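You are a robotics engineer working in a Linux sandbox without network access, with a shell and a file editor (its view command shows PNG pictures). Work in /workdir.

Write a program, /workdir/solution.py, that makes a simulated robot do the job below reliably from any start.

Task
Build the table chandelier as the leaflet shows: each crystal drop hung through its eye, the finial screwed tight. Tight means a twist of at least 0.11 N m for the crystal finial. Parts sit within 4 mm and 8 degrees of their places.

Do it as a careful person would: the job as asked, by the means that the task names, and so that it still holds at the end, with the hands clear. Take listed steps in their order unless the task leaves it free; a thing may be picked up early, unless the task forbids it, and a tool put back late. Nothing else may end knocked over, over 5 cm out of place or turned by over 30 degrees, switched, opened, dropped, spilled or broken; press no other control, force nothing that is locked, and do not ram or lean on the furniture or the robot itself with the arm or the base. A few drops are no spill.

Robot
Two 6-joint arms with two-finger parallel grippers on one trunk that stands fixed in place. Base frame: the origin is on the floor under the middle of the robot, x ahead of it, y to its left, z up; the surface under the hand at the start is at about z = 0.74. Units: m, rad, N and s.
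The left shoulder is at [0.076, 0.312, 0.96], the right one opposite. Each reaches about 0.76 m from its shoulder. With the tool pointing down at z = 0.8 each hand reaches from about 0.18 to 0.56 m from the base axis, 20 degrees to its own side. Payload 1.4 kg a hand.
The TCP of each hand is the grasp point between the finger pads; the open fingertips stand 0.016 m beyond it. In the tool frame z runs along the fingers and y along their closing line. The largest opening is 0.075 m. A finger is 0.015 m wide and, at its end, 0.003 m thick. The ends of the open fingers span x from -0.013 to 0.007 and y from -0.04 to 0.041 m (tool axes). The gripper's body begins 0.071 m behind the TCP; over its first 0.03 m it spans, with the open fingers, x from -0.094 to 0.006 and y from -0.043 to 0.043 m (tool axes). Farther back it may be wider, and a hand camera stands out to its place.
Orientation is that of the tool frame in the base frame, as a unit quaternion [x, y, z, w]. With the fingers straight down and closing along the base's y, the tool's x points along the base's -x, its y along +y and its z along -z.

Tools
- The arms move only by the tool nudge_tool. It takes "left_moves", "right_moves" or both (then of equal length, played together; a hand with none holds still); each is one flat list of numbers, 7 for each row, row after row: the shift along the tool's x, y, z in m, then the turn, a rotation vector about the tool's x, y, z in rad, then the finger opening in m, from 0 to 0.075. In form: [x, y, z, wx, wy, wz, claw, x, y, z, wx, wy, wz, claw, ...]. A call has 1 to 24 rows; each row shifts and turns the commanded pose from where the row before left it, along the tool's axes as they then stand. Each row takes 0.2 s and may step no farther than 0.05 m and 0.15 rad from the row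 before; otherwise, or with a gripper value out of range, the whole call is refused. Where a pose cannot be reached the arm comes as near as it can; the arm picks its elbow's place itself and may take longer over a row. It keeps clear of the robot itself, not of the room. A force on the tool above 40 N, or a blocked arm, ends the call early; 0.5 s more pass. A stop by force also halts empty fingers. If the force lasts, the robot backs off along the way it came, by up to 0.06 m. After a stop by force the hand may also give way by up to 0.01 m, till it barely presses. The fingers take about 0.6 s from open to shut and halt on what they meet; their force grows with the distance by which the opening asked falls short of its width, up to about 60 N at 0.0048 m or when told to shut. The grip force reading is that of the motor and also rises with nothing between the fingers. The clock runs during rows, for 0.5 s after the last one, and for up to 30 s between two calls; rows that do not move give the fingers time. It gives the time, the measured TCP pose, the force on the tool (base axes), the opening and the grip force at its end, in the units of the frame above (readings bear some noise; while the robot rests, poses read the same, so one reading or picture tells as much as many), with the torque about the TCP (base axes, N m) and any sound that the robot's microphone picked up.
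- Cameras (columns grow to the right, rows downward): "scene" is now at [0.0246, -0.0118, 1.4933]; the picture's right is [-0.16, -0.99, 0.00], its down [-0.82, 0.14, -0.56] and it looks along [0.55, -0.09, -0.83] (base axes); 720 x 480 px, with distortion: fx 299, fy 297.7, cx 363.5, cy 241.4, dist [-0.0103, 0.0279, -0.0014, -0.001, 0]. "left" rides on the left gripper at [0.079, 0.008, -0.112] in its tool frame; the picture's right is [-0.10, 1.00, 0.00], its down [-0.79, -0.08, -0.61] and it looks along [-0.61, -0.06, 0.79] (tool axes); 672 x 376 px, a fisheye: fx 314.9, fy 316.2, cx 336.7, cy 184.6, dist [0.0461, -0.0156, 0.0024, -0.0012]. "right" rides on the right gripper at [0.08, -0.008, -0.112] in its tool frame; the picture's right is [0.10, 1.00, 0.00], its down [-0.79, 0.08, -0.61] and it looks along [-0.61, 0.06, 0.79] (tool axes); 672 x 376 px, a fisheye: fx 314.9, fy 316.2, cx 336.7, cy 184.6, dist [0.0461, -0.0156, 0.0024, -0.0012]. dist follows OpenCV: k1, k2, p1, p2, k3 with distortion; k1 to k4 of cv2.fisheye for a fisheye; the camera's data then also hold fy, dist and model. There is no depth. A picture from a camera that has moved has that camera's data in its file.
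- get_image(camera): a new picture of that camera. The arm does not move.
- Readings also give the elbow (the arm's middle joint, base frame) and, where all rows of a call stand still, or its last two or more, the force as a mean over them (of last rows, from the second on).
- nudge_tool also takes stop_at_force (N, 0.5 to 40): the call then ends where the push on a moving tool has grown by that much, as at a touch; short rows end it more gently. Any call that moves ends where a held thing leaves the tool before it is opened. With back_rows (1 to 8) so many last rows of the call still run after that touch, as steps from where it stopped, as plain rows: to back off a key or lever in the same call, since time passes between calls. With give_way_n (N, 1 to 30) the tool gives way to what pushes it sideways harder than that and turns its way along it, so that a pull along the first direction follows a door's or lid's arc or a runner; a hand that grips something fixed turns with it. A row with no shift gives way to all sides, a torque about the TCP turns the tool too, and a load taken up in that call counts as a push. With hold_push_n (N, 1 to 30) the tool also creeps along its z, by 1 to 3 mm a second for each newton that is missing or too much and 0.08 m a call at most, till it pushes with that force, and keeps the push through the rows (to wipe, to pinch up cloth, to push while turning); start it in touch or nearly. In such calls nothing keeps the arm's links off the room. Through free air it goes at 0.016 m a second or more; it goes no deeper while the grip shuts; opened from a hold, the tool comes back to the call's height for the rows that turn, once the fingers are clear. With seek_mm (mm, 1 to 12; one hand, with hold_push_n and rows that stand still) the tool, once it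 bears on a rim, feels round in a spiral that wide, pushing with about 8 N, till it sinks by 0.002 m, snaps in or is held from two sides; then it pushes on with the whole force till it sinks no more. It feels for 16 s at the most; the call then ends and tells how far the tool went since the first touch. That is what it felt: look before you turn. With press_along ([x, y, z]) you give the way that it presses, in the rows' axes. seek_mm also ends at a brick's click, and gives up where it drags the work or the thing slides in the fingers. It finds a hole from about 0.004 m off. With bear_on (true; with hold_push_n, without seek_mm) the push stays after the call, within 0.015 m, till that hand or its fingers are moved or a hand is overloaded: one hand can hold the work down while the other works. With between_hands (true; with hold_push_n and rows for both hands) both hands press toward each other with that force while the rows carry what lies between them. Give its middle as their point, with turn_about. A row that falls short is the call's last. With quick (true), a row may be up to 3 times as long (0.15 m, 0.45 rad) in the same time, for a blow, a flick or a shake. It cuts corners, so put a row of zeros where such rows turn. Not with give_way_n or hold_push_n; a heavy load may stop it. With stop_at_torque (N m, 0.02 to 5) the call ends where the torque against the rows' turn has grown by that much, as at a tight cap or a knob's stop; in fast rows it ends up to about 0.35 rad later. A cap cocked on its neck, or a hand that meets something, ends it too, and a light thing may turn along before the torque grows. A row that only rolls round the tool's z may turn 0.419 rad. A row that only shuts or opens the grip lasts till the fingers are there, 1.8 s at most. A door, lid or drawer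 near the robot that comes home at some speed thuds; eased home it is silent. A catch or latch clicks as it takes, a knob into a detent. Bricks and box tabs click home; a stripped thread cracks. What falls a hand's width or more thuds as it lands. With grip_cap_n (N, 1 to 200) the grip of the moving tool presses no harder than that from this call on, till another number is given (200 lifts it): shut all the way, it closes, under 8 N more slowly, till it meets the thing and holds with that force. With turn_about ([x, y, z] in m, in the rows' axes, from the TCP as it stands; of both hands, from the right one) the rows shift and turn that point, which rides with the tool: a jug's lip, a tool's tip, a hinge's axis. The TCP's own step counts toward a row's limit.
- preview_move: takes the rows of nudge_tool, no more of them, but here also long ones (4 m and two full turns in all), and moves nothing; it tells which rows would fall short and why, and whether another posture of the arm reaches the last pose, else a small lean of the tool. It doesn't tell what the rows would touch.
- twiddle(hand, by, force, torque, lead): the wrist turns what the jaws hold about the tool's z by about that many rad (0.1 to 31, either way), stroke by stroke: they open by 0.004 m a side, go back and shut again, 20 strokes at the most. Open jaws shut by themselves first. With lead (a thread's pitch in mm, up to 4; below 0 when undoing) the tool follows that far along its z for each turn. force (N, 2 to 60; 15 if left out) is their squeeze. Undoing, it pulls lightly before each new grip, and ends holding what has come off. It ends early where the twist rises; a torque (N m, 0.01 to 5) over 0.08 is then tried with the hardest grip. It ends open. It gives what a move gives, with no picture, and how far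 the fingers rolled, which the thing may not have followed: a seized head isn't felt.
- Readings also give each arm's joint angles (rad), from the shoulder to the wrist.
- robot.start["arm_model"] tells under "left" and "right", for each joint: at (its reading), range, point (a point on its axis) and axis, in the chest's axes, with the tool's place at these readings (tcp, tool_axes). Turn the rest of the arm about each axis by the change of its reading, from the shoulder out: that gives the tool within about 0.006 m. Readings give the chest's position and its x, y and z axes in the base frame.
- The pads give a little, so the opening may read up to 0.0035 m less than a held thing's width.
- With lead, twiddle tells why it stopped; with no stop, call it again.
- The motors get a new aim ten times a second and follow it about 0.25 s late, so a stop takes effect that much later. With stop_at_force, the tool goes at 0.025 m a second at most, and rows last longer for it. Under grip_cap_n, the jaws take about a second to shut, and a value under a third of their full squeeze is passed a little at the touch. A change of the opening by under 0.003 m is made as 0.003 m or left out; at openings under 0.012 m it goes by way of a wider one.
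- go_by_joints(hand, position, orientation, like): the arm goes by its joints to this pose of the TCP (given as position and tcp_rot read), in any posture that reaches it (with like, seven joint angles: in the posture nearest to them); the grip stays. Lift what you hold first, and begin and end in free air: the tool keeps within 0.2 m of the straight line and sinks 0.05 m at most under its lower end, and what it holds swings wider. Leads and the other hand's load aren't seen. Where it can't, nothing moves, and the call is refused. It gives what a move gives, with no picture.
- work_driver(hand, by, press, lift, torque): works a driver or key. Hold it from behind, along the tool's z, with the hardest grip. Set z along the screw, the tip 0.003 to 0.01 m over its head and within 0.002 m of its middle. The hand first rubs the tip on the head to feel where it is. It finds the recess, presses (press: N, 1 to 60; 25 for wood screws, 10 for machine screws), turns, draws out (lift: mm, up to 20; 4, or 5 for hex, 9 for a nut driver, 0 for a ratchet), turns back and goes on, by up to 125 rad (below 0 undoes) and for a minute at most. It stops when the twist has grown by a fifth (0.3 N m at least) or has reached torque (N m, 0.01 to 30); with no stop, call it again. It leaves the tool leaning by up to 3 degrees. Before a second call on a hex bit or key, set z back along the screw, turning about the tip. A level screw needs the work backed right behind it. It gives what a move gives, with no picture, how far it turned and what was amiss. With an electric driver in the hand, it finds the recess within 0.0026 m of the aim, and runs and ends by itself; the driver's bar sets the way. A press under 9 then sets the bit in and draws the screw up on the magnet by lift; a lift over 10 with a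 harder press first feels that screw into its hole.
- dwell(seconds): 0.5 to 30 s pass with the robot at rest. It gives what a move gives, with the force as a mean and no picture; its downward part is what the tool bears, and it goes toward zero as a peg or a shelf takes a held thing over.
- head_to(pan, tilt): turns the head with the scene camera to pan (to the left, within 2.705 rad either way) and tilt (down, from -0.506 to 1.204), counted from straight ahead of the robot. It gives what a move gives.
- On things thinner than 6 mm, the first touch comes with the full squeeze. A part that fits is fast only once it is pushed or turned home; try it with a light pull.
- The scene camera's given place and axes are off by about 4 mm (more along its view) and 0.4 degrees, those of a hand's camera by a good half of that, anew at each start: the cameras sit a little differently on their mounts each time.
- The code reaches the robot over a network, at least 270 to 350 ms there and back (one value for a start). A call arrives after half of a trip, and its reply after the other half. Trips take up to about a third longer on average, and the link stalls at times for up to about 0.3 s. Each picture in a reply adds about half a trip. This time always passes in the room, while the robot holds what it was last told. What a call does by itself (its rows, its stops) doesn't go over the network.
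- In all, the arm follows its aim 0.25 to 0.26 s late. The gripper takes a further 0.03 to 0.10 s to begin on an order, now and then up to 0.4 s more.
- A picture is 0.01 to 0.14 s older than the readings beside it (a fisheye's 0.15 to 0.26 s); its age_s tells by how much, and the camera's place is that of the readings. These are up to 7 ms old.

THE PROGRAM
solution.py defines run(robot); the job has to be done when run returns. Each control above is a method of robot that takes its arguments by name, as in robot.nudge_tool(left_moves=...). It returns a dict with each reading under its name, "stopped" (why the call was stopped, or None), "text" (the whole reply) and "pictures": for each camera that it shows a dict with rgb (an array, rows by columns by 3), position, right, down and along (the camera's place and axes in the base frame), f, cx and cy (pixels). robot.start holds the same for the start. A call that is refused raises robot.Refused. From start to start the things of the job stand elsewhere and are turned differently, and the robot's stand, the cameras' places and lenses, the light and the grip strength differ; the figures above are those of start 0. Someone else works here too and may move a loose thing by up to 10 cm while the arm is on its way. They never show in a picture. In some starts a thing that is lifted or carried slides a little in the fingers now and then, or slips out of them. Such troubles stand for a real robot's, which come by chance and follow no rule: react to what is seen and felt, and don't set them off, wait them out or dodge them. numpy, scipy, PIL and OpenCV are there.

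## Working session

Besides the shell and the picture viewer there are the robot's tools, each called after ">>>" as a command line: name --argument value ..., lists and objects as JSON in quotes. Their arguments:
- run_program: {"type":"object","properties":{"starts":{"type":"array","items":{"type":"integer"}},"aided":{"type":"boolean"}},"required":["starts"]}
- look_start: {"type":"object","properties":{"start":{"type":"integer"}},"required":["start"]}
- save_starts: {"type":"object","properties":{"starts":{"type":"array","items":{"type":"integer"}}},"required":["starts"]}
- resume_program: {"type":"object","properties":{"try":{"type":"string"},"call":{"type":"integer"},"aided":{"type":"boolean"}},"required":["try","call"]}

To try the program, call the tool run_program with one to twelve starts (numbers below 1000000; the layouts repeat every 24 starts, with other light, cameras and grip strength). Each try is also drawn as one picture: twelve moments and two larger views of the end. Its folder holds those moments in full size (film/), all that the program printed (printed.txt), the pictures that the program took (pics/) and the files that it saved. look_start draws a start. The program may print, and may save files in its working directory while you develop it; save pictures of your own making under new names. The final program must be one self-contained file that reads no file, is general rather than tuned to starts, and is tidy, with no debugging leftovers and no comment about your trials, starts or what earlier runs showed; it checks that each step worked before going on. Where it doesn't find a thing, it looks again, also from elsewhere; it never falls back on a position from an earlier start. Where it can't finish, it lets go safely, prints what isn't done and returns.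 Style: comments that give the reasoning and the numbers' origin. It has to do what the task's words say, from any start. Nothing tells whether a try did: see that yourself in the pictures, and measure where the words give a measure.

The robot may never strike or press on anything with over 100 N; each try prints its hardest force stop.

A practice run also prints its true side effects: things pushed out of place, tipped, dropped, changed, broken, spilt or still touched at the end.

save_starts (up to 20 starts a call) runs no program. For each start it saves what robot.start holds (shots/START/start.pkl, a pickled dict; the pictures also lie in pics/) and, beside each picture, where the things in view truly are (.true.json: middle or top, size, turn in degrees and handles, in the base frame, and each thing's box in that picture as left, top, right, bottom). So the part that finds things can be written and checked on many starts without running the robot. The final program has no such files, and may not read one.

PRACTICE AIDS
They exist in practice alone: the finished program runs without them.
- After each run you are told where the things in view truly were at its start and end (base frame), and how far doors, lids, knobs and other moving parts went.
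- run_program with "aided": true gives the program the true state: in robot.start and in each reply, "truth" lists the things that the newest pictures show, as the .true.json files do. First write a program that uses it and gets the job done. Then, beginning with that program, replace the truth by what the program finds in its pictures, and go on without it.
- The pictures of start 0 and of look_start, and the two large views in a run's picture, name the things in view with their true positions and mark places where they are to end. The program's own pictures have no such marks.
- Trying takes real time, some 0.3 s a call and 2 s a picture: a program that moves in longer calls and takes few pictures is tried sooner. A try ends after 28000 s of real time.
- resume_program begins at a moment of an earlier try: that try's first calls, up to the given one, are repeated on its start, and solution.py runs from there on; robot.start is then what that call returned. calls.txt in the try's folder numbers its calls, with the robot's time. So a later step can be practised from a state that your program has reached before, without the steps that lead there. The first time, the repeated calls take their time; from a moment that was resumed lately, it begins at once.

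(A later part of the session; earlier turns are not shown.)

```bash
cd /workdir && cat src/70_seeker.py
```

```text
# ---------------------------------------------------------------------------
# Finding things: the large ones roughly with the scene camera, and all of them
# exactly with the camera of the hand that is to work on them.
# ---------------------------------------------------------------------------

LEAST_GLITTER = 0.11    # a crystal's rim scores 0.16 or more, corners and clutter up to 0.08
LOW = TABLE + 18 * MM   # about where a loose thing has its middle
AROUND = np.vstack([grid(55 * MM, 2.5 * MM) + height * MM * Z for height in np.arange(-12.5, 21, 2.5)])
NO_SHIFT = np.zeros((1, 3))


def stem_width(picture, foot):
    """The direction from which a picture shows the square stem, and how wide it looks
    at those heights where nothing yellow stands behind it; None if there are too few."""
    way = picture.eye - foot[:3, 3]
    across = np.arange(-11, 11, 0.1) * MM
    heights = np.linspace(COLLAR_TOP + 10 * MM, STEM_SHOULDER - 4 * MM, 40)
    pixels = picture.project(foot[:3, 3] + heights[:, None, None] * Z + across[:, None] * unit(np.cross(Z, way)))
    lines = sample(picture.measures[YELLOW], pixels)
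    beside = np.maximum(lines[:, :25].max(1), lines[:, -25:].max(1))
    lines = lines[picture.look_up(picture.clear, pixels).all(1) & (beside < 0.45 * np.median(lines[:, 85:135], axis=1))]
    if len(lines) < 4:
        return None
    slope = np.gradient(cv2.GaussianBlur(np.median(lines, axis=0), (0, 0), 5).ravel())
    half = len(across) // 2
    return np.arctan2(way[1], way[0]), across[half + slope[half:].argmin()] - across[slope[:half].argmax()]


def lying(place, direction, tilt):
    """A pose with its axis leaning this way and this far, in degrees."""
    return pose(place, turn(direction * DEG * Z) @ turn(tilt * DEG * Y))


def joint_search(pictures, parts, poses, shifts, rate, keep=1):
    """As `search`, but in several pictures at once, with `rate` giving an outline's scores in one of them."""
    scores = np.array([np.mean([rate(Outline(picture, parts, T), picture, T, shifts) for picture in pictures], 0)
                       for T in poses])
    which, scores, best = scores.argmax(0), scores.max(0), []
    for _ in range(keep):
        k = scores.argmax()
        best.append((scores[k], shifted(poses[which[k]], shifts[k])))
        scores[norm(shifts - shifts[k]) < 10 * MM] = -np.inf
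    return best


def joint_fit(pictures, parts, T, doubt):
    """The pose that fits all pictures, and the share of its whole outline that the middling one bears out."""
    for picture in pictures:
        fit = Fit(picture, parts, T, doubt)
        T, doubt = fit.pose, fit.doubt + spread(0.4, 0.5)
    fits = [Fit(picture, parts, T, spread(0.7, 1), reaches=(2.5, 1.5)) for picture in pictures]
    return T, np.median([fit.count / max(len(fit.outline.points), 1) for fit in fits])


def match_star(pictures, parts, place):
    """A star's pose near a place that these pictures bear out, if any. Its hub
    is found first; about that it may have any yaw, and lean by up to 25 degrees."""
    def edges(outline, picture, T, shifts):
        return outline.scores(picture, T, shifts, 2.5)

    middle = parts[0].middle
    leans = [turn(lean) for lean in grid(26 * DEG, 5 * DEG) if norm(lean) < 26 * DEG]
    for _, hub in joint_search(pictures, parts[:1], [pose(place - middle)], AROUND, edges, keep=3):
        options = []
        for yaw in np.arange(0, 90, 3) * DEG:
            outlines = [Outline(picture, parts, hub @ spin(yaw)) for picture in pictures]
            for lean in leans:
                T = hub @ pose(middle, lean) @ standing(-middle, yaw)
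                options.append((sum(edges(*pair, T, NO_SHIFT)[0] for pair in zip(outlines, pictures)), T))
        T, share = joint_fit(pictures, parts, max(options, key=lambda option: option[0])[1], spread(1.5, 3))
        if share >= FAINT_SHARE:
            return T
    return None


class Seeker(Workshop):
    # Distance, yaw and pitch of views unlike enough to tell an arm's errors apart.
    FIRST_VIEWS = [(0.3, 0, 15), (0.24, 60, 15), (0.24, 30, 45), (0.24, -30, 45), (0.24, -60, 15), (0.2, 0, -15)]
    SIDE_VIEWS = [(0.22, 45, 30), (0.22, -45, 30), (0.2, 0, 15)]

    def survey(self):
        """Find the large things that are lost or have gone from their places, and return the scene's picture."""
        picture, first = self.overview(), self.table_edge is None
        facing, quarter = np.arange(-48, 49, 6) * DEG, np.arange(-40, 50, 10) * DEG
        for thing, yaws, height, more in (
                (self.mat, facing, TABLE, {}), (self.rack, facing, TABLE, {}),
                (self.leaflet, np.arange(-28, 29, 4) * DEG, TABLE, {"xs": (0.58, 0.9)}),
                (self.foot, yaw_of(self.foot.pose) + quarter if self.riders(self.foot) else [0], TABLE, {}),
                (self.large_star, quarter, MAT_TOP, {}), (self.small_star, quarter, MAT_TOP, {})):
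            if thing.base or thing not in self.placed():
                continue
            parts = self.whole(thing)
            fits = [] if first else [locate(picture, parts, thing.pose, on_table(5, 2))]
            if thing.lost or fits[0].share < GOOD_SHARE:
                fit = best_fit([*fits, self.scan(picture, parts, height, yaws, **more)])
                if thing.lost or fit.share > max(GOOD_SHARE, fits[0].share + 0.2):
                    self.relocate(thing, fit.pose, on_table(7, 3))      # as good as the scene camera is
                    self.foot_ready &= thing is not self.foot
                    # A star that has left its peg may lean on something, which only a hand's camera shows.
                    thing.lost = not first and thing in (self.large_star, self.small_star)
            if thing.hold:
                picture.hide(parts, thing.pose)
        if first:
            self.spacer.put(self.mat.pose @ pose(PEGS["spacer"] + SPACER_HEIGHT / 2 * Z), on_table(5, 1))
            self.finial.guess = self.mat.pose @ pose(PEGS["finial"] + SLEEVE_END * Z)
            nearest = min(carry(thing.pose, thing.parts[0].points)[:, 0].min() for thing in (self.mat, self.rack, self.foot))
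            self.table_edge = self.front_edge(picture, self.foot.place[1], max(nearest, self.foot.place[0] - 0.16) - 15 * MM)
        return picture

    def on_mat(self, places, margin):
        return (np.abs(carry(inverse(self.mat.pose), places)[..., :2]) < self.mat.parts[0].half[:2] - margin).all(-1)

    def engage(self, hand):
        """Clear the other arm out of this one's way; before its first work, learn its errors."""
        self.park(self.other(hand))
        if hand.calibrated:
            return
        if hand is self.right:
            base, target = self.mat, carry(self.mat.pose, np.mean([PEGS["large star"], PEGS["small star"]], 0))
            things = [self.large_star, self.small_star, self.mat, self.spacer, self.foot]
        else:
            base, target = self.rack, self.rack.place + 0.06 * Z
            things = [self.rack, self.foot, *self.riders(self.foot)[:1]]
        for k, view in enumerate(self.FIRST_VIEWS):
            self.go_to_view(hand, target, *view)
            if k < 2:
                self.see_fingers(hand)
            if base not in self.look(hand, *(thing for thing in things if not thing.lost))[1] and k == 0:
                raise Lost(base)
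        hand.calibrated = True

    def spot(self, hand, thing, *beside):
        """A picture, and what `sight` says of the thing in it: where it was, or
        after a nudge to all that it rests on, or to itself if it is loose."""
        picture = self.look(hand, *beside)[0]
        seen = self.sight(hand, picture, thing)
        for nudged in [thing.root] + [thing] * (thing.base is not None and not thing.built_in):
            if seen is False:
                self.shake(nudged, on_table(3, 4))
                seen = [bool(self.sight(hand, picture, each)) for each in (*beside, thing)][-1]
        return picture, seen

    def expect(self, hand, thing, *beside):
        """A picture that does not speak against the thing's being where it is believed to be."""
        picture, seen = self.spot(hand, thing, *beside)
        if seen is False:
            raise Lost(thing)
        return picture

    def confirm(self, hand, thing, *beside):
        """Make sure that a thing is where it is believed to be, from other sides if need be."""
        for view in (None, *self.SIDE_VIEWS):
            if view:
                self.go_to_view(hand, thing.place, *view)
            if self.spot(hand, thing, *beside)[1]:
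                return
        raise Lost(thing)

    def examine(self, hand, thing, *beside):
        """Look at a thing from three sides, which tells its distance as well as its direction."""
        seen = []
        for view in self.SIDE_VIEWS:
            self.go_to_view(hand, thing.place, *view)
            seen.append(self.spot(hand, thing, *beside)[1])
        if not any(seen):
            raise Lost(thing)

    def visit(self, hand, aim, guides, speed=0.25):
        """Go to the pose that `aim` gives, and be sure there of the first of the things that it depends on."""
        if self.failures:
            self.shake(guides[0].root, on_table(2, 1))
            self.examine(hand, *guides)
        self.travel(hand, aim(), speed)
        self.confirm(hand, *guides)
        if hand.off(aim()) > 15 * MM:
            self.travel(hand, aim(), speed)
            self.look(hand, *guides)

    def measure_stem(self, hand):
        """A square looks the wider the more it is turned, so its width from several sides gives its yaw."""
        self.foot.parts, widths = foot_parts(with_stem=False), []
        for yaw in (30, 15, 0, -15, -30, -45, 45, 60, 75, 90, -60, -75):
            if len(widths) < 5:
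                self.go_to_view(hand, self.foot.place + 0.12 * Z, 0.19, yaw, 45)
                width = stem_width(self.expect(hand, self.foot), self.foot.pose)
                if width and all(abs(wrap(width[0] - side)) > 7 * DEG for side, _ in widths):
                    widths.append(width)
        if len(widths) < 3:
            raise Trouble("the stem does not show well enough")
        sides, widths = np.transpose(widths)
        yaws = np.arange(0, 90, 0.5) * DEG
        misses = widths - STEM_SIDE * (np.abs(np.cos(sides - yaws[:, None])) + np.abs(np.sin(sides - yaws[:, None])))
        # Blur widens all of them alike, by a little.
        yaw = yaws[np.argmin(np.abs(misses - np.clip(np.median(misses, 1), -0.3 * MM, 0.3 * MM)[:, None]).sum(1))]
        self.foot.guess = standing(self.foot.guess[:3, 3], yaw)
        self.belief.fade(self.foot.error[5:], 0.0, [[(2 * DEG) ** 2]])
        self.foot.parts, self.foot.symmetry = foot_parts(), np.pi / 2

    def find(self, hand, thing, scene):
        """Look for a loose thing where the scene's picture shows something like it, then all round its last place."""
        self.engage(hand)
        last, glimpses = thing.place, [thing.place]
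        if not thing.symmetry:
            for other in self.placed([thing]):
                if other.hold:
                    scene.hide(other.parts, other.pose, 4)
            shifts = grid(0.16, 2 * MM)
            shifts = shifts[last[0] + shifts[:, 0] > self.table_edge + 25 * MM]
            finds = search(scene, thing.parts[:1], [pose(np.r_[last[:2], LOW])], shifts, 2 * MM, 2, 0.05)
            glimpses = [T[:3, 3] for _, T in finds]
        tiles = [last + shift for shift in sorted(grid(0.19, 0.09), key=norm) if last[0] + shift[0] > self.table_edge]
        if not any(self.study(hand, thing, place) for place in glimpses + tiles):
            raise Trouble(f"the {thing.name} is nowhere to be seen")

    def study(self, hand, thing, place):
        """Whether a loose thing stands, lies or leans within 55 mm of a place on the table. Glass
        shows so faintly that only what three pictures from different sides agree on is believed."""
        place, pictures = np.r_[place[:2], LOW], []
        for yaw in (50, 0, -50):
            try:
                self.go_to_view(hand, place, 0.24 if thing.symmetry else 0.21, yaw, 15)
            except NoWay:
                return False
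            pictures.append(self.look(hand, self.mat if hand is self.right else self.rack)[0])
            for other in self.placed([thing, self.mat, self.leaflet]):
                if not other.lost:
                    pictures[-1].hide(other.parts, other.pose)
        T = (match_star if thing.symmetry else self.match_round)(pictures, thing.parts, place)
        if T is not None and tilt_of(T) < 25 * DEG and not thing.symmetry:
            thing.put(pose(T[:3, 3]), spread(1, 0.5))
        elif T is not None:
            thing.put(T, spread(1, (2, 2, 5)))
        return T is not None

    def match_round(self, pictures, parts, place):
        """The pose near a place that these pictures bear out, if any. The first part is found by its glitter.
        If that is a ball, its height tells whether the thing stands; if it lies, its other end rests on something."""
        def gap(part, T):
            points = carry(T @ part.at, part.points)
            return abs((points[:, 2] - np.where(self.on_mat(points, -2 * MM), MAT_TOP, TABLE)).min())

        def support(outline, picture, T, shifts):
            return len(outline.points) * (outline.scores(picture, T, shifts, 1.5) + outline.glitters(picture, T, shifts))

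        is_ball, directions = parts[0].form == "ball", range(0, 360, 10)
        poses = [pose(place)] + [lying(place, direction, 90) for direction in directions[:18] if not is_ball]
        for glitter, T in joint_search(pictures, parts[:1], poses, AROUND, Outline.glitters, keep=2):
            if glitter < LEAST_GLITTER:
                break
            T, _ = joint_fit(pictures, parts[:1], T, spread(1.2, (1, 1, 5)))
            if is_ball and gap(parts[0], T) < 5 * MM:
                poses = [min((lying(T[:3, 3], direction, tilt) for tilt in range(50, 111, 2)), key=lambda P: gap(parts[-1], P))
                         for direction in directions]
                T = joint_search(pictures, parts, poses, NO_SHIFT, support)[0][1]
            T, share = joint_fit(pictures, parts, T, spread(0.7, (1.5, 1.5, 5)))
            if share >= good_share(parts):
                return T
        return None
```

```bash
cd /workdir && cat src/75_handler.py
```

```text
# ---------------------------------------------------------------------------
# Taking things and putting them in place.
# ---------------------------------------------------------------------------

STAR_PLAY = spread((0.3, 0.3, 0.1), (0.3, 0.3, 2.5))      # how far a touch moves a star on the stem
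LIFT = 35 * MM


class Fitting:
    """How a thing is built in: the thing that it goes on, and its possible poses in that one's frame;
    the point of it that has to find the way in; its heights over the seat at the entrance and at the later
    checks; the things that show the way; the tool's pitches in degrees, the handiest first; and by how much
    the hand aims short, because a load swings forward as the arm starts down."""

    def __init__(self, base, seats, tip, depths, guides, pitches, short=0.0):
        self.base, self.seats, self.tip, self.depths = base, seats, tip, depths
        self.guides, self.pitches, self.short = guides, pitches, short
        self.rise = depths[0] + 25 * MM
        self.seat = None        # the one that is chosen

    @property
    def targets(self):
        return [self.base.pose @ seat for seat in self.seats]

    def goal(self, hand, height):
        """The tool's pose with the load at this height. Once it is in, it takes its base along to the middle of that one's play."""
        T = (self.base.pose if height > 0 else self.base.home) @ self.seat @ inverse(hand.load.grip)
        return shifted(T, height * Z - (height > 0) * self.short * radial(heading_of(T)[0]))

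    def point(self, hand):
        return carry(hand.load.grip, self.tip)

    def lodge(self, thing):
        """Believe a thing to be on the chosen seat, within its play."""
        thing.put(self.base.pose @ self.seat, spread((0.6, 0.6, 0.4), (0.7, 0.7, 3)), self.base, self.seat)


def resting(thing, R, place):
    """The pose in which a thing, turned by R, rests on something level at this place."""
    return pose(place - min((carry(part.at, part.points) @ R[2]).min() for part in thing.parts) * Z, R)


class Handler(Seeker):
    def ease(self, hand, poses, thing):
        """1 if these tool poses are well within reach and 10 mm clear of all but the thing; 0 or less if they won't do."""
        solved = [hand.solve(T) for T in poses]
        room = min(room for _, room in solved) - 0.06
        if room < 0:
            return room - 1
        gap = self.clearances(hand, [q for q, _ in solved], thing.hold.opening, [thing], False).min()
        return min(1, room / 0.25, gap / (10 * MM))

    def best_turn(self, hand, thing, poses, grip, rise):
        """Of these poses of a thing, each in all the turns in which it looks the same, the one that serves best for
        a grip and the way straight up from there, and how well it does. The hand had best point the way of its arm
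        and close along a level line."""
        options = []
        for T, yaw in product(poses, np.arange(0, 2 * np.pi, thing.symmetry or 10 * DEG)):
            tool = T @ spin(yaw) @ grip
            awkward = 0.15 * abs(wrap(heading_of(tool)[0] - hand.bearing(T[:3, 3]))) + 1.5 * abs(tool[2, 1])
            # After a failure chance has a say, so that the next attempt is not the same.
            options.append((awkward + 0.06 * self.failures * self.chance.random(), T @ spin(yaw), tool))
        best = -np.inf, poses[0]
        for awkward, T, tool in sorted(options, key=lambda option: option[0]):
            if 1 - awkward > best[0] and tool[2, 2] < 0:
                ease = self.ease(hand, [shifted(tool, height * Z) for height in (5 * MM, 0.4 * rise, rise)], thing)
                best = max(best, (ease - awkward, T), key=lambda option: option[0])
        return best

    def plan(self, hand, thing, pitches, lift, targets, rise):
        """The grip that serves best both where the thing is and at one of the targets; None if none will do."""
        best = 0, None
        for rank, pitch in enumerate(pitches):
            for heading in np.arange(0, thing.symmetry or 1e-3, 30 * DEG):
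                grip = spin(heading) @ thing.hold.grip(pitch * DEG)
                here, start = self.best_turn(hand, thing, [thing.pose], grip, lift)
                if here - 0.03 * rank > best[0]:
                    score = min(here, self.best_turn(hand, thing, targets, grip, rise)[0]) - 0.03 * rank
                    best = max(best, (score, inverse(thing.pose) @ start @ grip), key=lambda option: option[0])
            if best[0] > 0.87 - 0.03 * rank:
                break
        return best[1]

    def free_places(self, hand, radius):
        """Some places on the table or the mat where a thing of this radius is clear of all others, handiest first."""
        places = grid((0.15, 0.5), 10 * MM) + [self.table_edge + 0.18 + radius, 0, TABLE]
        places = places[(places[:, 1] > self.mat.place[1] - 0.12) & (places[:, 1] < self.rack.place[1] + 0.12)]
        on_mat = self.on_mat(places, radius)
        places[on_mat, 2], gaps = MAT_TOP, np.full(len(places), 3 * radius)
        for thing, height in product(self.placed(), (5 * MM, 0.1)):
            local = carry(inverse(thing.pose), places + height * Z)
            for part in thing.parts:
                gaps = np.minimum(gaps, np.where(on_mat & (part is self.mat.parts[0]), np.inf, part.distance(local)))
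        places, gaps, chosen = places[gaps > radius], gaps[gaps > radius], []
        for place in places[np.argsort(np.abs(norm((places - hand.linkage.base)[:, :2]) - 0.37) - gaps)]:
            if len(chosen) < 6 and all(norm(place - other) > 0.05 for other in chosen):
                chosen.append(place)
        if not chosen:
            raise Trouble("there is no free place on the table")
        return chosen

    def grasp(self, hand, thing):
        hand.set_claw(0, thing.hold.force)
        if not thing.hold.fits(hand.opening):
            raise Missed(thing)

    def take(self, hand, thing, grip, approach=45 * MM * Z):
        """`grip` is the tool's pose in the thing's frame, `approach` the way from there to where the hand waits first."""
        hand.set_claw(thing.hold.opening)
        self.visit(hand, lambda: shifted(thing.pose @ grip, approach), [thing, *filter(None, [thing.base])])
        hand.settle(shifted(thing.pose @ grip, approach), 2.5 * MM)
        hand.safe_height = (thing.pose @ grip)[2, 3] + 60 * MM
        hand.slide(thing.pose @ grip)
        if hand.off(thing.pose @ grip) > 7 * MM:
            raise Missed(thing)
        self.look(hand, thing)
        hand.settle(thing.pose @ grip, 1 * MM)
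        self.grasp(hand, thing)
        # The fingers centre it between them; along them it stays where it was.
        off, origin = (inverse(hand.tool) @ thing.pose @ grip)[:3, 3], thing.base
        thing.rest_on(None)
        hand.load = Load([thing, *self.riders(thing)], self.whole(thing), pose(off * [1, 0, 1]) @ inverse(grip), origin)
        hand.drive.bear(hand.load.weight)

    def pick_up(self, hand, thing, pitches, targets, rise, lift=LIFT):
        """Take a thing so that it can go to one of the targets. If it lies awkwardly, it is first laid down anew."""
        grip = self.plan(hand, thing, pitches, lift, targets, rise)
        if grip is None and thing.lies:
            self.lay_anew(hand, thing)
            grip = self.plan(hand, thing, pitches, lift, targets, rise)
        if grip is None:
            raise Trouble(f"the {hand.name} hand cannot take the {thing.name} to its place")
        self.lift(hand, thing, grip, lift)

    def lift(self, hand, thing, grip, by):
        self.take(hand, thing, grip)
        hand.safe_height = hand.tool[2, 3] + by
        hand.slide(shifted(hand.tool, by * Z), 0.025)
        hand.safe_height = 0.0
        self.see_load(hand, self.look(hand)[0])

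    def see_load(self, hand, picture):
        """Measure how the load sits in the fingers. Their pads fix its place between them and two of its turns.
        It may have slid downward, as far as that shows from the camera, or tipped about their closing line."""
        load, R = hand.load, hand.tool[:3, :3]
        others = [(other.parts, other.pose) for other in self.placed((self.mat, self.leaflet))]
        firm, aslant = turned_doubt(spread((1, 0.5, 1), (1, 2, 1)), R), norm(unit(hand.held[:3, 3] - picture.eye)[:2])
        loose = firm + spread((0, 0, 5 * aslant), 0) + turned_doubt(spread(0, (0, 3, 0)), R)
        fit = locate(picture, load.parts, hand.tool @ load.taken, firm, others)
        if fit.share < GOOD_SHARE or norm((fit.pose - hand.tool @ load.taken)[:3, 3]) > 2 * MM:
            moved, *tipped = (locate(picture, load.parts, changed(hand.held, np.r_[0, 0, 0, tip * DEG * R[:, 1]]), loose, others)
                              for tip in (0, -7, 7))
            moved = best_fit([moved] + [each for each in tipped if each.share > moved.share + 0.1])
            if moved.share >= max(GOOD_SHARE, fit.share - 0.05):
                fit, load.taken = moved, inverse(hand.tool) @ moved.pose
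        if fit.share >= good_share(load.parts):
            load.grip = inverse(hand.tool) @ fit.pose

    def let_go(self, hand, away=45 * MM * Z):
        hand.drive.bear(0)
        hand.rest()
        hold, hand.load = hand.load.thing.hold, None
        hand.set_claw(hold.opening)
        hand.slide(shifted(hand.tool, away))
        hand.safe_height = 0.0

    def set_down(self, hand, targets):
        """Put the load on the table, in that one of these poses which suits the hand best."""
        thing = hand.load.thing
        T = self.best_turn(hand, thing, targets, inverse(hand.load.grip), LIFT)[1]
        self.travel(hand, shifted(T @ inverse(hand.load.grip), 25 * MM * Z), 0.15)
        self.see_load(hand, self.look(hand, self.mat)[0])
        goal = T @ inverse(hand.load.grip)
        hand.safe_height = goal[2, 3] + LIFT
        hand.settle(shifted(goal, 6 * MM * Z), 1 * MM)
        hand.slide(shifted(goal, -2 * MM * Z), 0.01, free=False)
        thing.put(pose(np.r_[hand.held[:2, 3], T[2, 3]], T[:3, :3]), on_table(5, 5))
        self.let_go(hand)

    def put_aside(self, hand, targets):
        """It may rock, roll or fall over as it is let go, so it is then looked for afresh."""
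        thing = hand.load.thing
        self.set_down(hand, targets)
        if not self.study(hand, thing, thing.place):
            raise Lost(thing)

    def lay_anew(self, hand, thing):
        """Turn a lying thing so that it can be gripped with the fingers at 50 degrees to its axis."""
        lying = [resting(thing, turn(yaw * DEG * Z) @ thing.pose[:3, :3], place)
                 for place in self.free_places(hand, 0.04) for yaw in range(0, 360, 30)]
        rated = [(self.best_turn(hand, thing, [T], thing.hold.grip(50 * DEG), LIFT)[0], T) for T in lying]
        targets = [T for score, T in rated if score > 0.7 * max(score for score, _ in rated) > 0]
        pitches = [sign * pitch for pitch in (80, 95, 65, 110, 50, 125) for sign in (1, -1)]
        grip = self.plan(hand, thing, pitches, LIFT, targets, LIFT) if targets else None
        if grip is None:
            raise Trouble(f"the {hand.name} hand cannot get at the {thing.name}")
        self.lift(hand, thing, grip, LIFT)
        self.put_aside(hand, targets)

    def stand_up(self, hand, thing):
        """The hand cannot tip a lying thing up and also reach the stem with it, so it is stood on the table first."""
        targets = [resting(thing, np.eye(3), place) for place in self.free_places(hand, 0.025)]
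        if not hand.load:
            self.pick_up(hand, thing, (50, -30, 45, -25, 55, -35, 60, -20), targets, LIFT)
        self.put_aside(hand, targets)
        if thing.lies:
            raise Trouble(f"the {thing.name} has fallen over")

    def bring(self, hand, thing, fitting):
        """Take a thing and hold it just over the entrance to its seat."""
        entrance = fitting.depths[0]
        if not hand.load:
            self.pick_up(hand, thing, fitting.pitches, fitting.targets, fitting.rise, entrance + 15 * MM if thing.base else LIFT)
        target = self.best_turn(hand, thing, fitting.targets, inverse(hand.load.grip), fitting.rise)[1]
        fitting.seat, hand.load.fitting = inverse(fitting.base.pose) @ target, fitting
        self.visit(hand, lambda: fitting.goal(hand, fitting.rise), fitting.guides, 0.15)
        hand.safe_height = fitting.goal(hand, fitting.rise)[2, 3]
        hand.settle(fitting.goal(hand, entrance + 9 * MM), 1.5 * MM, fitting.point(hand), upright=0.3)
        self.see_load(hand, self.expect(hand, *fitting.guides))

    def lower(self, hand, fitting):
        entrance, *further = fitting.depths
        hand.settle(fitting.goal(hand, entrance + 5 * MM), 0.8 * MM, fitting.point(hand), upright=0.3)
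        if fitting.base.base:
            self.shake(fitting.base, STAR_PLAY)
        for height in (*further, -2 * MM):
            goal = fitting.goal(hand, height)
            hand.slide(goal, 0.025 if height <= 0 else 0.01, free=False)
            # The arm gives way by 5 mm for each newton, so this shows a part that has met a rim.
            if height >= 0 and norm(hand.miss(goal, fitting.point(hand))[:3]) > 6 * MM:
                self.foot_ready = False
                raise Trouble(f"the {hand.load.thing.name} does not go down")

    def release(self, hand):
        hand.load.fitting.lodge(hand.load.thing)
        self.let_go(hand)

    def insert(self, hand, thing, fitting):
        self.bring(hand, thing, fitting)
        self.lower(hand, fitting)
        self.release(hand)

    def install(self, hand, thing, fitting):
        """Put a thing on its seat, unless an earlier attempt has, and see that it sits there."""
        if thing.seat is None:
            self.insert(hand, thing, fitting)
        self.confirm(hand, thing, *fitting.guides)
        if norm(thing.place - carry(thing.base.pose, thing.seat[:3, 3])) > 3.5 * MM:
            thing.seat = None
            raise Trouble(f"the {thing.name} is not in its place")
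        thing.built_in = True

    def lose_load(self, hand):
        """What gets away over the place that it was going to or came from has most likely
        ended up there; anything else has to be looked for under the hand's last way."""
        load, thing, place = hand.load, hand.load.thing, hand.held[:3, 3]
        if load.fitting and norm((place - carry(load.fitting.base.pose, load.fitting.seat[:3, 3]))[:2]) < 8 * MM:
            load.fitting.lodge(thing)
        elif norm((place - thing.place)[:2]) < 8 * MM:
            thing.rest_on(load.origin)
            self.shake(thing, on_table(2, 3))
        else:
            under = (place + carry(hand.whence, load.grip[:3, 3]))[:2] / 2
            self.relocate(thing, standing(np.r_[under, TABLE], yaw_of(hand.held)), on_table(30, 10))
            thing.lost = True
        hand.load = None
```

```bash
cd /workdir && cat src/80_job.py
```

```text
# ---------------------------------------------------------------------------
# The job, step by step as in the leaflet.
# ---------------------------------------------------------------------------

SPACER_BOTTOM = COLLAR_TOP + HUB_HEIGHT
SMALL_STAR_BOTTOM = SPACER_BOTTOM + SPACER_HEIGHT
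FINIAL_HOME = SMALL_STAR_BOTTOM + HUB_HEIGHT + SLEEVE_END       # the middle of its ball, over the foot's underside
THREAD_TRAVEL, THREAD_PITCH = 6.5 * MM, 1.25 * MM
# The task asks for 0.11 N m. The wrist's reading scatters by 0.04, and at about
# 0.25 the foot turns on the table, which keeps the thread from being overdone.
TIGHT = 0.17


class Job(Handler):
    ATTEMPTS = 8

    def __init__(self, robot):
        super().__init__(robot)
        self.tight = False

    def places_for_foot(self):
        """Free places on the table, those best in both arms' reach first."""
        places = grid((0.15, 0.25), 10 * MM) + [self.table_edge + 0.22, 0, TABLE]
        free = np.ones(len(places), bool)
        for thing in self.placed([self.foot, *self.riders(self.foot), *self.riders(self.rack)]):
            # The foot has to be clear of the mat, and the large star with a hand at it of all else.
            room = 0.072 if thing is self.mat or thing.place[2] > TABLE + 5 * MM and self.on_mat(thing.place, 0) else 0.115
            free &= thing.parts[0].distance(carry(inverse(thing.pose), places)) > room
        places = places[free]
        if not len(places):
            raise Trouble("there is no free place for the foot")
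        strain = [norm((places - hand.linkage.base)[:, :2]) / reach for hand, reach in ((self.right, 0.42), (self.left, 0.48))]
        return places[np.argsort(np.max(strain, axis=0))]

    def tend_foot(self):
        """Know the foot's pose, and have it where both arms reach all of the chandelier. The nearer
        hand sees to it, or the right one, which works there next, if it is nearly as near."""
        hand, other = sorted((self.right, self.left), key=lambda hand: bool(hand.load) + 0.04 * (hand is self.left)
                             + norm((self.foot.place - hand.linkage.base)[:2]))
        if self.failures % 3 == 2 and not other.load:
            hand = other
        self.engage(hand)
        if self.large_star.built_in:
            self.examine(hand, self.large_star, self.foot)
        else:
            self.measure_stem(hand)
        place = self.places_for_foot()[0]
        if norm((self.foot.place - place)[:2]) > 25 * MM and self.spacer.base is None:
            self.move_foot(hand, place)
            self.examine(hand, self.foot, *self.riders(self.foot)[:1])
        self.foot_ready = True

    def move_foot(self, hand, place):
        """Carry the foot by its stem, just above the table. It is turned so that the stem will hide no eye from
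        the left arm. With the tool any flatter, its weight bends the wrist so far that the arm counts as blocked."""
        foot, start, options = self.foot, self.foot.pose, []
        for first, last, pitch in product(range(4), range(4), range(30, 56, 5)):
            grip = spin(first * np.pi / 2) @ STEM_HOLD.grip(pitch * DEG)
            goal = standing(place, self.left.bearing(place) + 18 * DEG + last * np.pi / 2)
            back = -0.05 * (start @ grip)[:3, 2]
            poses = [shifted(start @ grip, 0.02 * Z), shifted(start @ grip, back), goal @ grip]
            swing = abs(wrap(yaw_of(goal) - yaw_of(start)))
            options.append((self.ease(hand, poses, foot) - 0.01 * abs(pitch - 45) - 0.25 * swing, grip, back, goal))
        _, grip, back, goal = max(options, key=lambda option: option[0])
        self.take(hand, foot, grip, back)
        start = foot.pose
        for lift in mm(10, 25, 45, 80):
            path = hand.line(shifted(start @ grip, lift * Z), shifted(goal @ grip, lift * Z))
            if path is not None and self.clearances(hand, path).min() > 4 * MM:
                break
        else:
            raise Trouble("there is no free way for the foot")
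        for T, speed in ((start, 0.01), (goal, 0.06)):
            aim = shifted(T @ grip, lift * Z)
            hand.slide(aim, speed)
            # The arm is led for the foot's weight, so without that it rises too far.
            if hand.tool[2, 3] > aim[2, 3] + 6 * MM:
                raise Trouble("the foot slides in the fingers")
            hand.settle(aim, 2 * MM)
        hand.slide(shifted(goal @ grip, -2 * MM * Z), 0.01, free=False)
        self.release_foot(hand)

    def release_foot(self, hand):
        """Without the lead for its weight, the arm lets the foot sink onto the table."""
        hand.drive.bear(0)
        hand.rest()
        while hand.tool[2, 3] < hand.whence[2, 3] - 5 * MM:
            hand.rest()
        stem = carry(hand.held, STEM_HOLD.height * Z)
        self.relocate(self.foot, standing(np.r_[stem[:2], TABLE], yaw_of(hand.held)), on_table(7, 3))
        self.let_go(hand, -0.05 * hand.tool[:3, 2])

    def stack(self, hand, thing, bottom, tip):
        """Put a star or the spacer over the stem, so that its underside rests at this height."""
        if thing.lies:
            self.stand_up(hand, thing)
        depths = np.array([STEM_TOP, THREAD_START, STEM_SHOULDER - 8 * MM, bottom]) - bottom
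        guides = [self.foot] if thing is self.large_star else [self.large_star, self.foot]
        self.install(hand, thing, Fitting(self.foot, [pose((bottom - tip) * Z)], tip * Z, depths, guides, (20, 30, 35, 40, 45, 50)))
        if thing is self.spacer:
            self.foot.parts = foot_parts(with_stem=False)

    @staticmethod
    def hanging(drop, base, seats, guides):
        """The drop's point finds the way in; 11 mm further on, its whole width has to pass."""
        reach = DROP_REACH[drop.colour]
        depths = [reach - BEAD_RISE, reach - BEAD_RISE - 11 * MM, 0]
        return Fitting(base, seats, -reach * Z, depths, guides, (20, 30, 10, 40, 50, 60), short=1.5 * MM)

    def hang(self, hand, drop, star):
        taken = [other.seat[:3, 3] for other in self.riders(star) if other.built_in]
        if not taken:
            self.examine(hand, star, self.foot)
        places = EYES[drop.colour] + (EYE_TOP + BEAD_RISE) * Z
        seats = [pose(place) for place in places if all(norm(place - other) > 10 * MM for other in taken)]
        self.install(hand, drop, self.hanging(drop, star, seats, [star, self.foot]))

    def crown(self, hand, finial):
        """Set the finial on the thread's end and screw it down."""
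        if finial.seat is None:
            if finial.lies:
                self.stand_up(hand, finial)
            start = FINIAL_HOME + THREAD_TRAVEL
            fitting = Fitting(self.foot, [pose(start * Z)], -SLEEVE_END * Z, [STEM_TOP + SLEEVE_END - start],
                              [self.small_star, self.foot], (15, 20, 10, 25, 30, 35, 40, 50))
            self.bring(hand, finial, fitting)
            self.find_thread(hand, fitting)
            self.release(hand)
            finial.built_in = True
            self.shake(self.foot, on_table(2, 2))
        self.screw(hand, finial)

    def find_thread(self, hand, fitting):
        """The thread's end enters the finial by only 3 mm, too little to see or feel for sure. So the finial
        is set on it, given part of a turn and pulled lightly: if the hand cannot rise, the thread has caught."""
        middle, point = fitting.goal(hand, 0), fitting.point(hand)
        angles = [angle for angle in np.arange(-50, -10, 10) * DEG
                  if self.ease(hand, [swung(middle, self.foot.place, angle * share) for share in (0.5, 1)], self.finial) > 0.1]
        if not angles:
            raise Trouble(f"the {hand.name} hand has no room to turn the finial")
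        # The first aims lie short, as the hand swings forward by some 1.5 mm on its way down.
        for offset in mm((-1.5, 0, 0), (-2.5, -1, 0), (-2.5, 1, 0), (-1, -2, 0), (-1, 2, 0), (0.5, 0, 0)):
            aim = shifted(middle, turn(heading_of(middle)[0] * Z) @ offset)
            hand.settle(shifted(aim, 8 * MM * Z), 0.8 * MM, point, upright=0.3)
            hand.slide(shifted(aim, -2 * MM * Z), 0.01, free=False)
            hand.swing(shifted(hand.tool, -3 * MM * Z), carry(hand.tool, point), angles[0], 0.08)
            if not hand.rises(2.5):
                return
            hand.swing(hand.tool, carry(hand.tool, point), -angles[0], 0.15)
        raise Trouble("the finial does not find the thread")

    def screw(self, hand, finial):
        """Stroke by stroke the hand swings round the stem's axis, which works at any pitch of the tool. It
        turns clockwise in steps of 20 degrees, pressing lightly, and feels the twist after each."""
        def height():
            return (finial.place - self.foot.place)[2] - FINIAL_HOME

        def at(yaw, above):
            return standing(carry(self.foot.pose, (FINIAL_HOME + above) * Z), yaw) @ grip

        def swing(start, end, above, speed):
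            hand.swing(at(start, above), carry(self.foot.pose, FINIAL_HOME * Z), end - start, speed)

        def twist():
            z = hand.tool[:3, 2]
            return np.dot(hand.reply[hand.name + "_torque"], z) / z[2]

        ahead, options = hand.bearing(self.foot.place), []
        for pitch in range(10, 51, 5):
            grip = FINIAL_HOLD.grip(pitch * DEG)
            yaws = [yaw for yaw in ahead + np.arange(80, -81, -20) * DEG
                    if self.ease(hand, [at(yaw, 0), at(yaw, THREAD_TRAVEL)], finial) > 0.25]
            if len(yaws) > 1 and self.ease(hand, [at(ahead, 40 * MM)], finial) > 0.1:
                options.append((len(yaws) - pitch / 4, grip, yaws))
        if not options:
            raise Trouble(f"the {hand.name} hand has no room to turn the finial")
        _, grip, yaws = max(options, key=lambda option: option[0])
        hand.set_claw(FINIAL_HOLD.opening)
        self.visit(hand, lambda: at(ahead, 40 * MM), [finial, self.small_star])
        hand.safe_height = at(ahead, 40 * MM)[2, 3]
        hand.settle(at(ahead, 40 * MM), 2.5 * MM)
        hand.slide(at(ahead, height()))
        yaw, turned = ahead, 0
        while not self.tight:
            if turned > 2 * np.pi * (THREAD_TRAVEL / THREAD_PITCH + 3):
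                raise Trouble("the finial does not get tight")
            swing(yaw, yaws[0], height(), 0.15)
            self.expect(hand, finial, self.small_star)
            hand.settle(at(yaws[0], height()), 1 * MM)
            self.grasp(hand, finial)
            hand.drive.bear(-2)
            yaw, firm = yaws[0], 0
            while firm < 3 and yaw > yaws[-1] + 1e-6:
                # A high reading has to last through two more short steps.
                step = 4 * DEG if firm else min(20 * DEG, yaw - yaws[-1])
                swing(yaw, yaw - step, height(), 0.08)
                yaw, firm = yaw - step, (firm + 1) * (twist() > TIGHT)
            self.tight, turned = firm == 3, turned + yaws[0] - yaw
            sunk = np.clip(THREAD_PITCH * (yaws[0] - yaw) / (2 * np.pi), 0, max(height(), 0))
            finial.guess = shifted(finial.guess, -sunk * Z)
            finial.shake(spread((0.1, 0.1, 0.4), 0))
            self.shake(self.foot, on_table(1, 1))
            hand.drive.bear(0)
            hand.rest()
            hand.set_claw(FINIAL_HOLD.opening)
        swing(yaw, ahead, height(), 0.15)
        hand.slide(at(ahead, 40 * MM))
        hand.safe_height = 0.0
        self.shake(self.foot, on_table(1, 10))
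        self.examine(hand, finial, self.small_star)
        if height() > 2.5 * MM:
            self.tight = False
            raise Trouble("the finial is stiff but not down")
        finial.built_in = True

    def withdraw(self, hand):
        """After a trouble: stop pressing, learn whether the load is still there, and rise out of harm's way."""
        hand.anchor()
        if hand.load and not hand.load.thing.hold.fits(hand.opening):
            self.lose_load(hand)
        elif hand.load and hand.load.thing is self.foot:
            self.release_foot(hand)
        hand.drive.bear(hand.load.weight if hand.load else 0)
        # A load that is caught on something is left there, or it would take that along.
        if hand.load and hand.safe_height and not hand.rises(3.5):
            hand.rest()
            self.lose_load(hand)
        if not hand.load and hand.claw == 0:
            hand.drive.bear(0)
            hand.set_claw(min(hand.opening + 14 * MM, hand.OPEN))
        rise = hand.safe_height - hand.tool[2, 3]
        if rise > 0:
            path = hand.line(hand.tool, shifted(hand.tool, rise * Z))
            hand.run(np.linspace(hand.true_q, self.raised(hand, hand.true_q, rise), 10) if path is None else path, 0.03, free=False)
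        hand.safe_height = 0.0

    def prepare(self, hand):
        """Before each attempt at a step: find whatever is lost, and see to the foot."""
        if any(thing.lost for thing in self.things):
            scene = self.survey()
            for thing in self.things:
                if thing.lost:
                    self.find(self.left if thing in self.drops else self.right, thing, scene)
        if not self.foot_ready:
            self.tend_foot()
        self.engage(hand)

    def persist(self, step, hand, thing, *more):
        """Try a step until it has worked."""
        missed = None
        for attempt in range(self.ATTEMPTS):
            self.failures = attempt
            try:
                if attempt:
                    self.withdraw(self.left)
                    self.withdraw(self.right)
                self.prepare(hand)
                return step(hand, thing, *more)
            except (Trouble, self.robot.Refused) as new:
                trouble = new
                print(f"Trouble with the {thing.name}: {trouble}")
            if isinstance(trouble, Lost):
                # First it is taken that what the thing rests on was moved, then that it has come off.
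                if trouble.thing is missed and not missed.built_in:
                    missed.rest_on(None)
                missed = trouble.thing
                missed.root.lost = True
            elif isinstance(trouble, Missed) and trouble.thing.base is None:
                trouble.thing.lost = True
        raise Trouble(f"the {thing.name} could not be put in place")

    def hang_all(self, colour, star):
        for drop in self.drops:
            if drop.colour == colour:
                self.persist(self.hang, self.left, drop, star)

    def build(self):
        left, right = self.left, self.right
        left.anchor()
        right.anchor()
        self.persist(self.stack, right, self.large_star, COLLAR_TOP, 0)
        self.hang_all("pink", self.large_star)
        self.hang_all("clear", self.large_star)
        self.persist(self.stack, right, self.spacer, SPACER_BOTTOM, -SPACER_HEIGHT / 2)
        self.persist(self.stack, right, self.small_star, SMALL_STAR_BOTTOM, 0)
        self.hang_all("purple", self.small_star)
        self.persist(self.crown, right, self.finial)

    def leave(self, hand):
        """Put down what the hand still holds, and take the hand clear of the table."""
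        self.withdraw(hand)
        thing = hand.load and hand.load.thing
        if thing in self.drops:
            self.insert(hand, thing, self.hanging(thing, self.rack, [thing.slot], [self.rack]))
        elif thing:
            self.set_down(hand, [resting(thing, hand.held[:3, :3], place) for place in self.free_places(hand, 0.03)])
        self.park(hand)


def run(robot):
    job = Job(robot)
    try:
        job.build()
    except (Trouble, robot.Refused) as trouble:
        print(f"Gave up: {trouble}")
    for hand in (job.left, job.right):
        try:
            job.leave(hand)
        except (Trouble, robot.Refused) as trouble:
            print(f"The {hand.name} hand could not leave: {trouble}")
    undone = [f"the {thing.name} is not in place" for thing in job.things
              if thing.hold and thing is not job.foot and not thing.built_in] + ["the finial is not tight"] * (not job.tight)
    print("Not done: " + "; ".join(undone) if undone else "The chandelier is built.")
```

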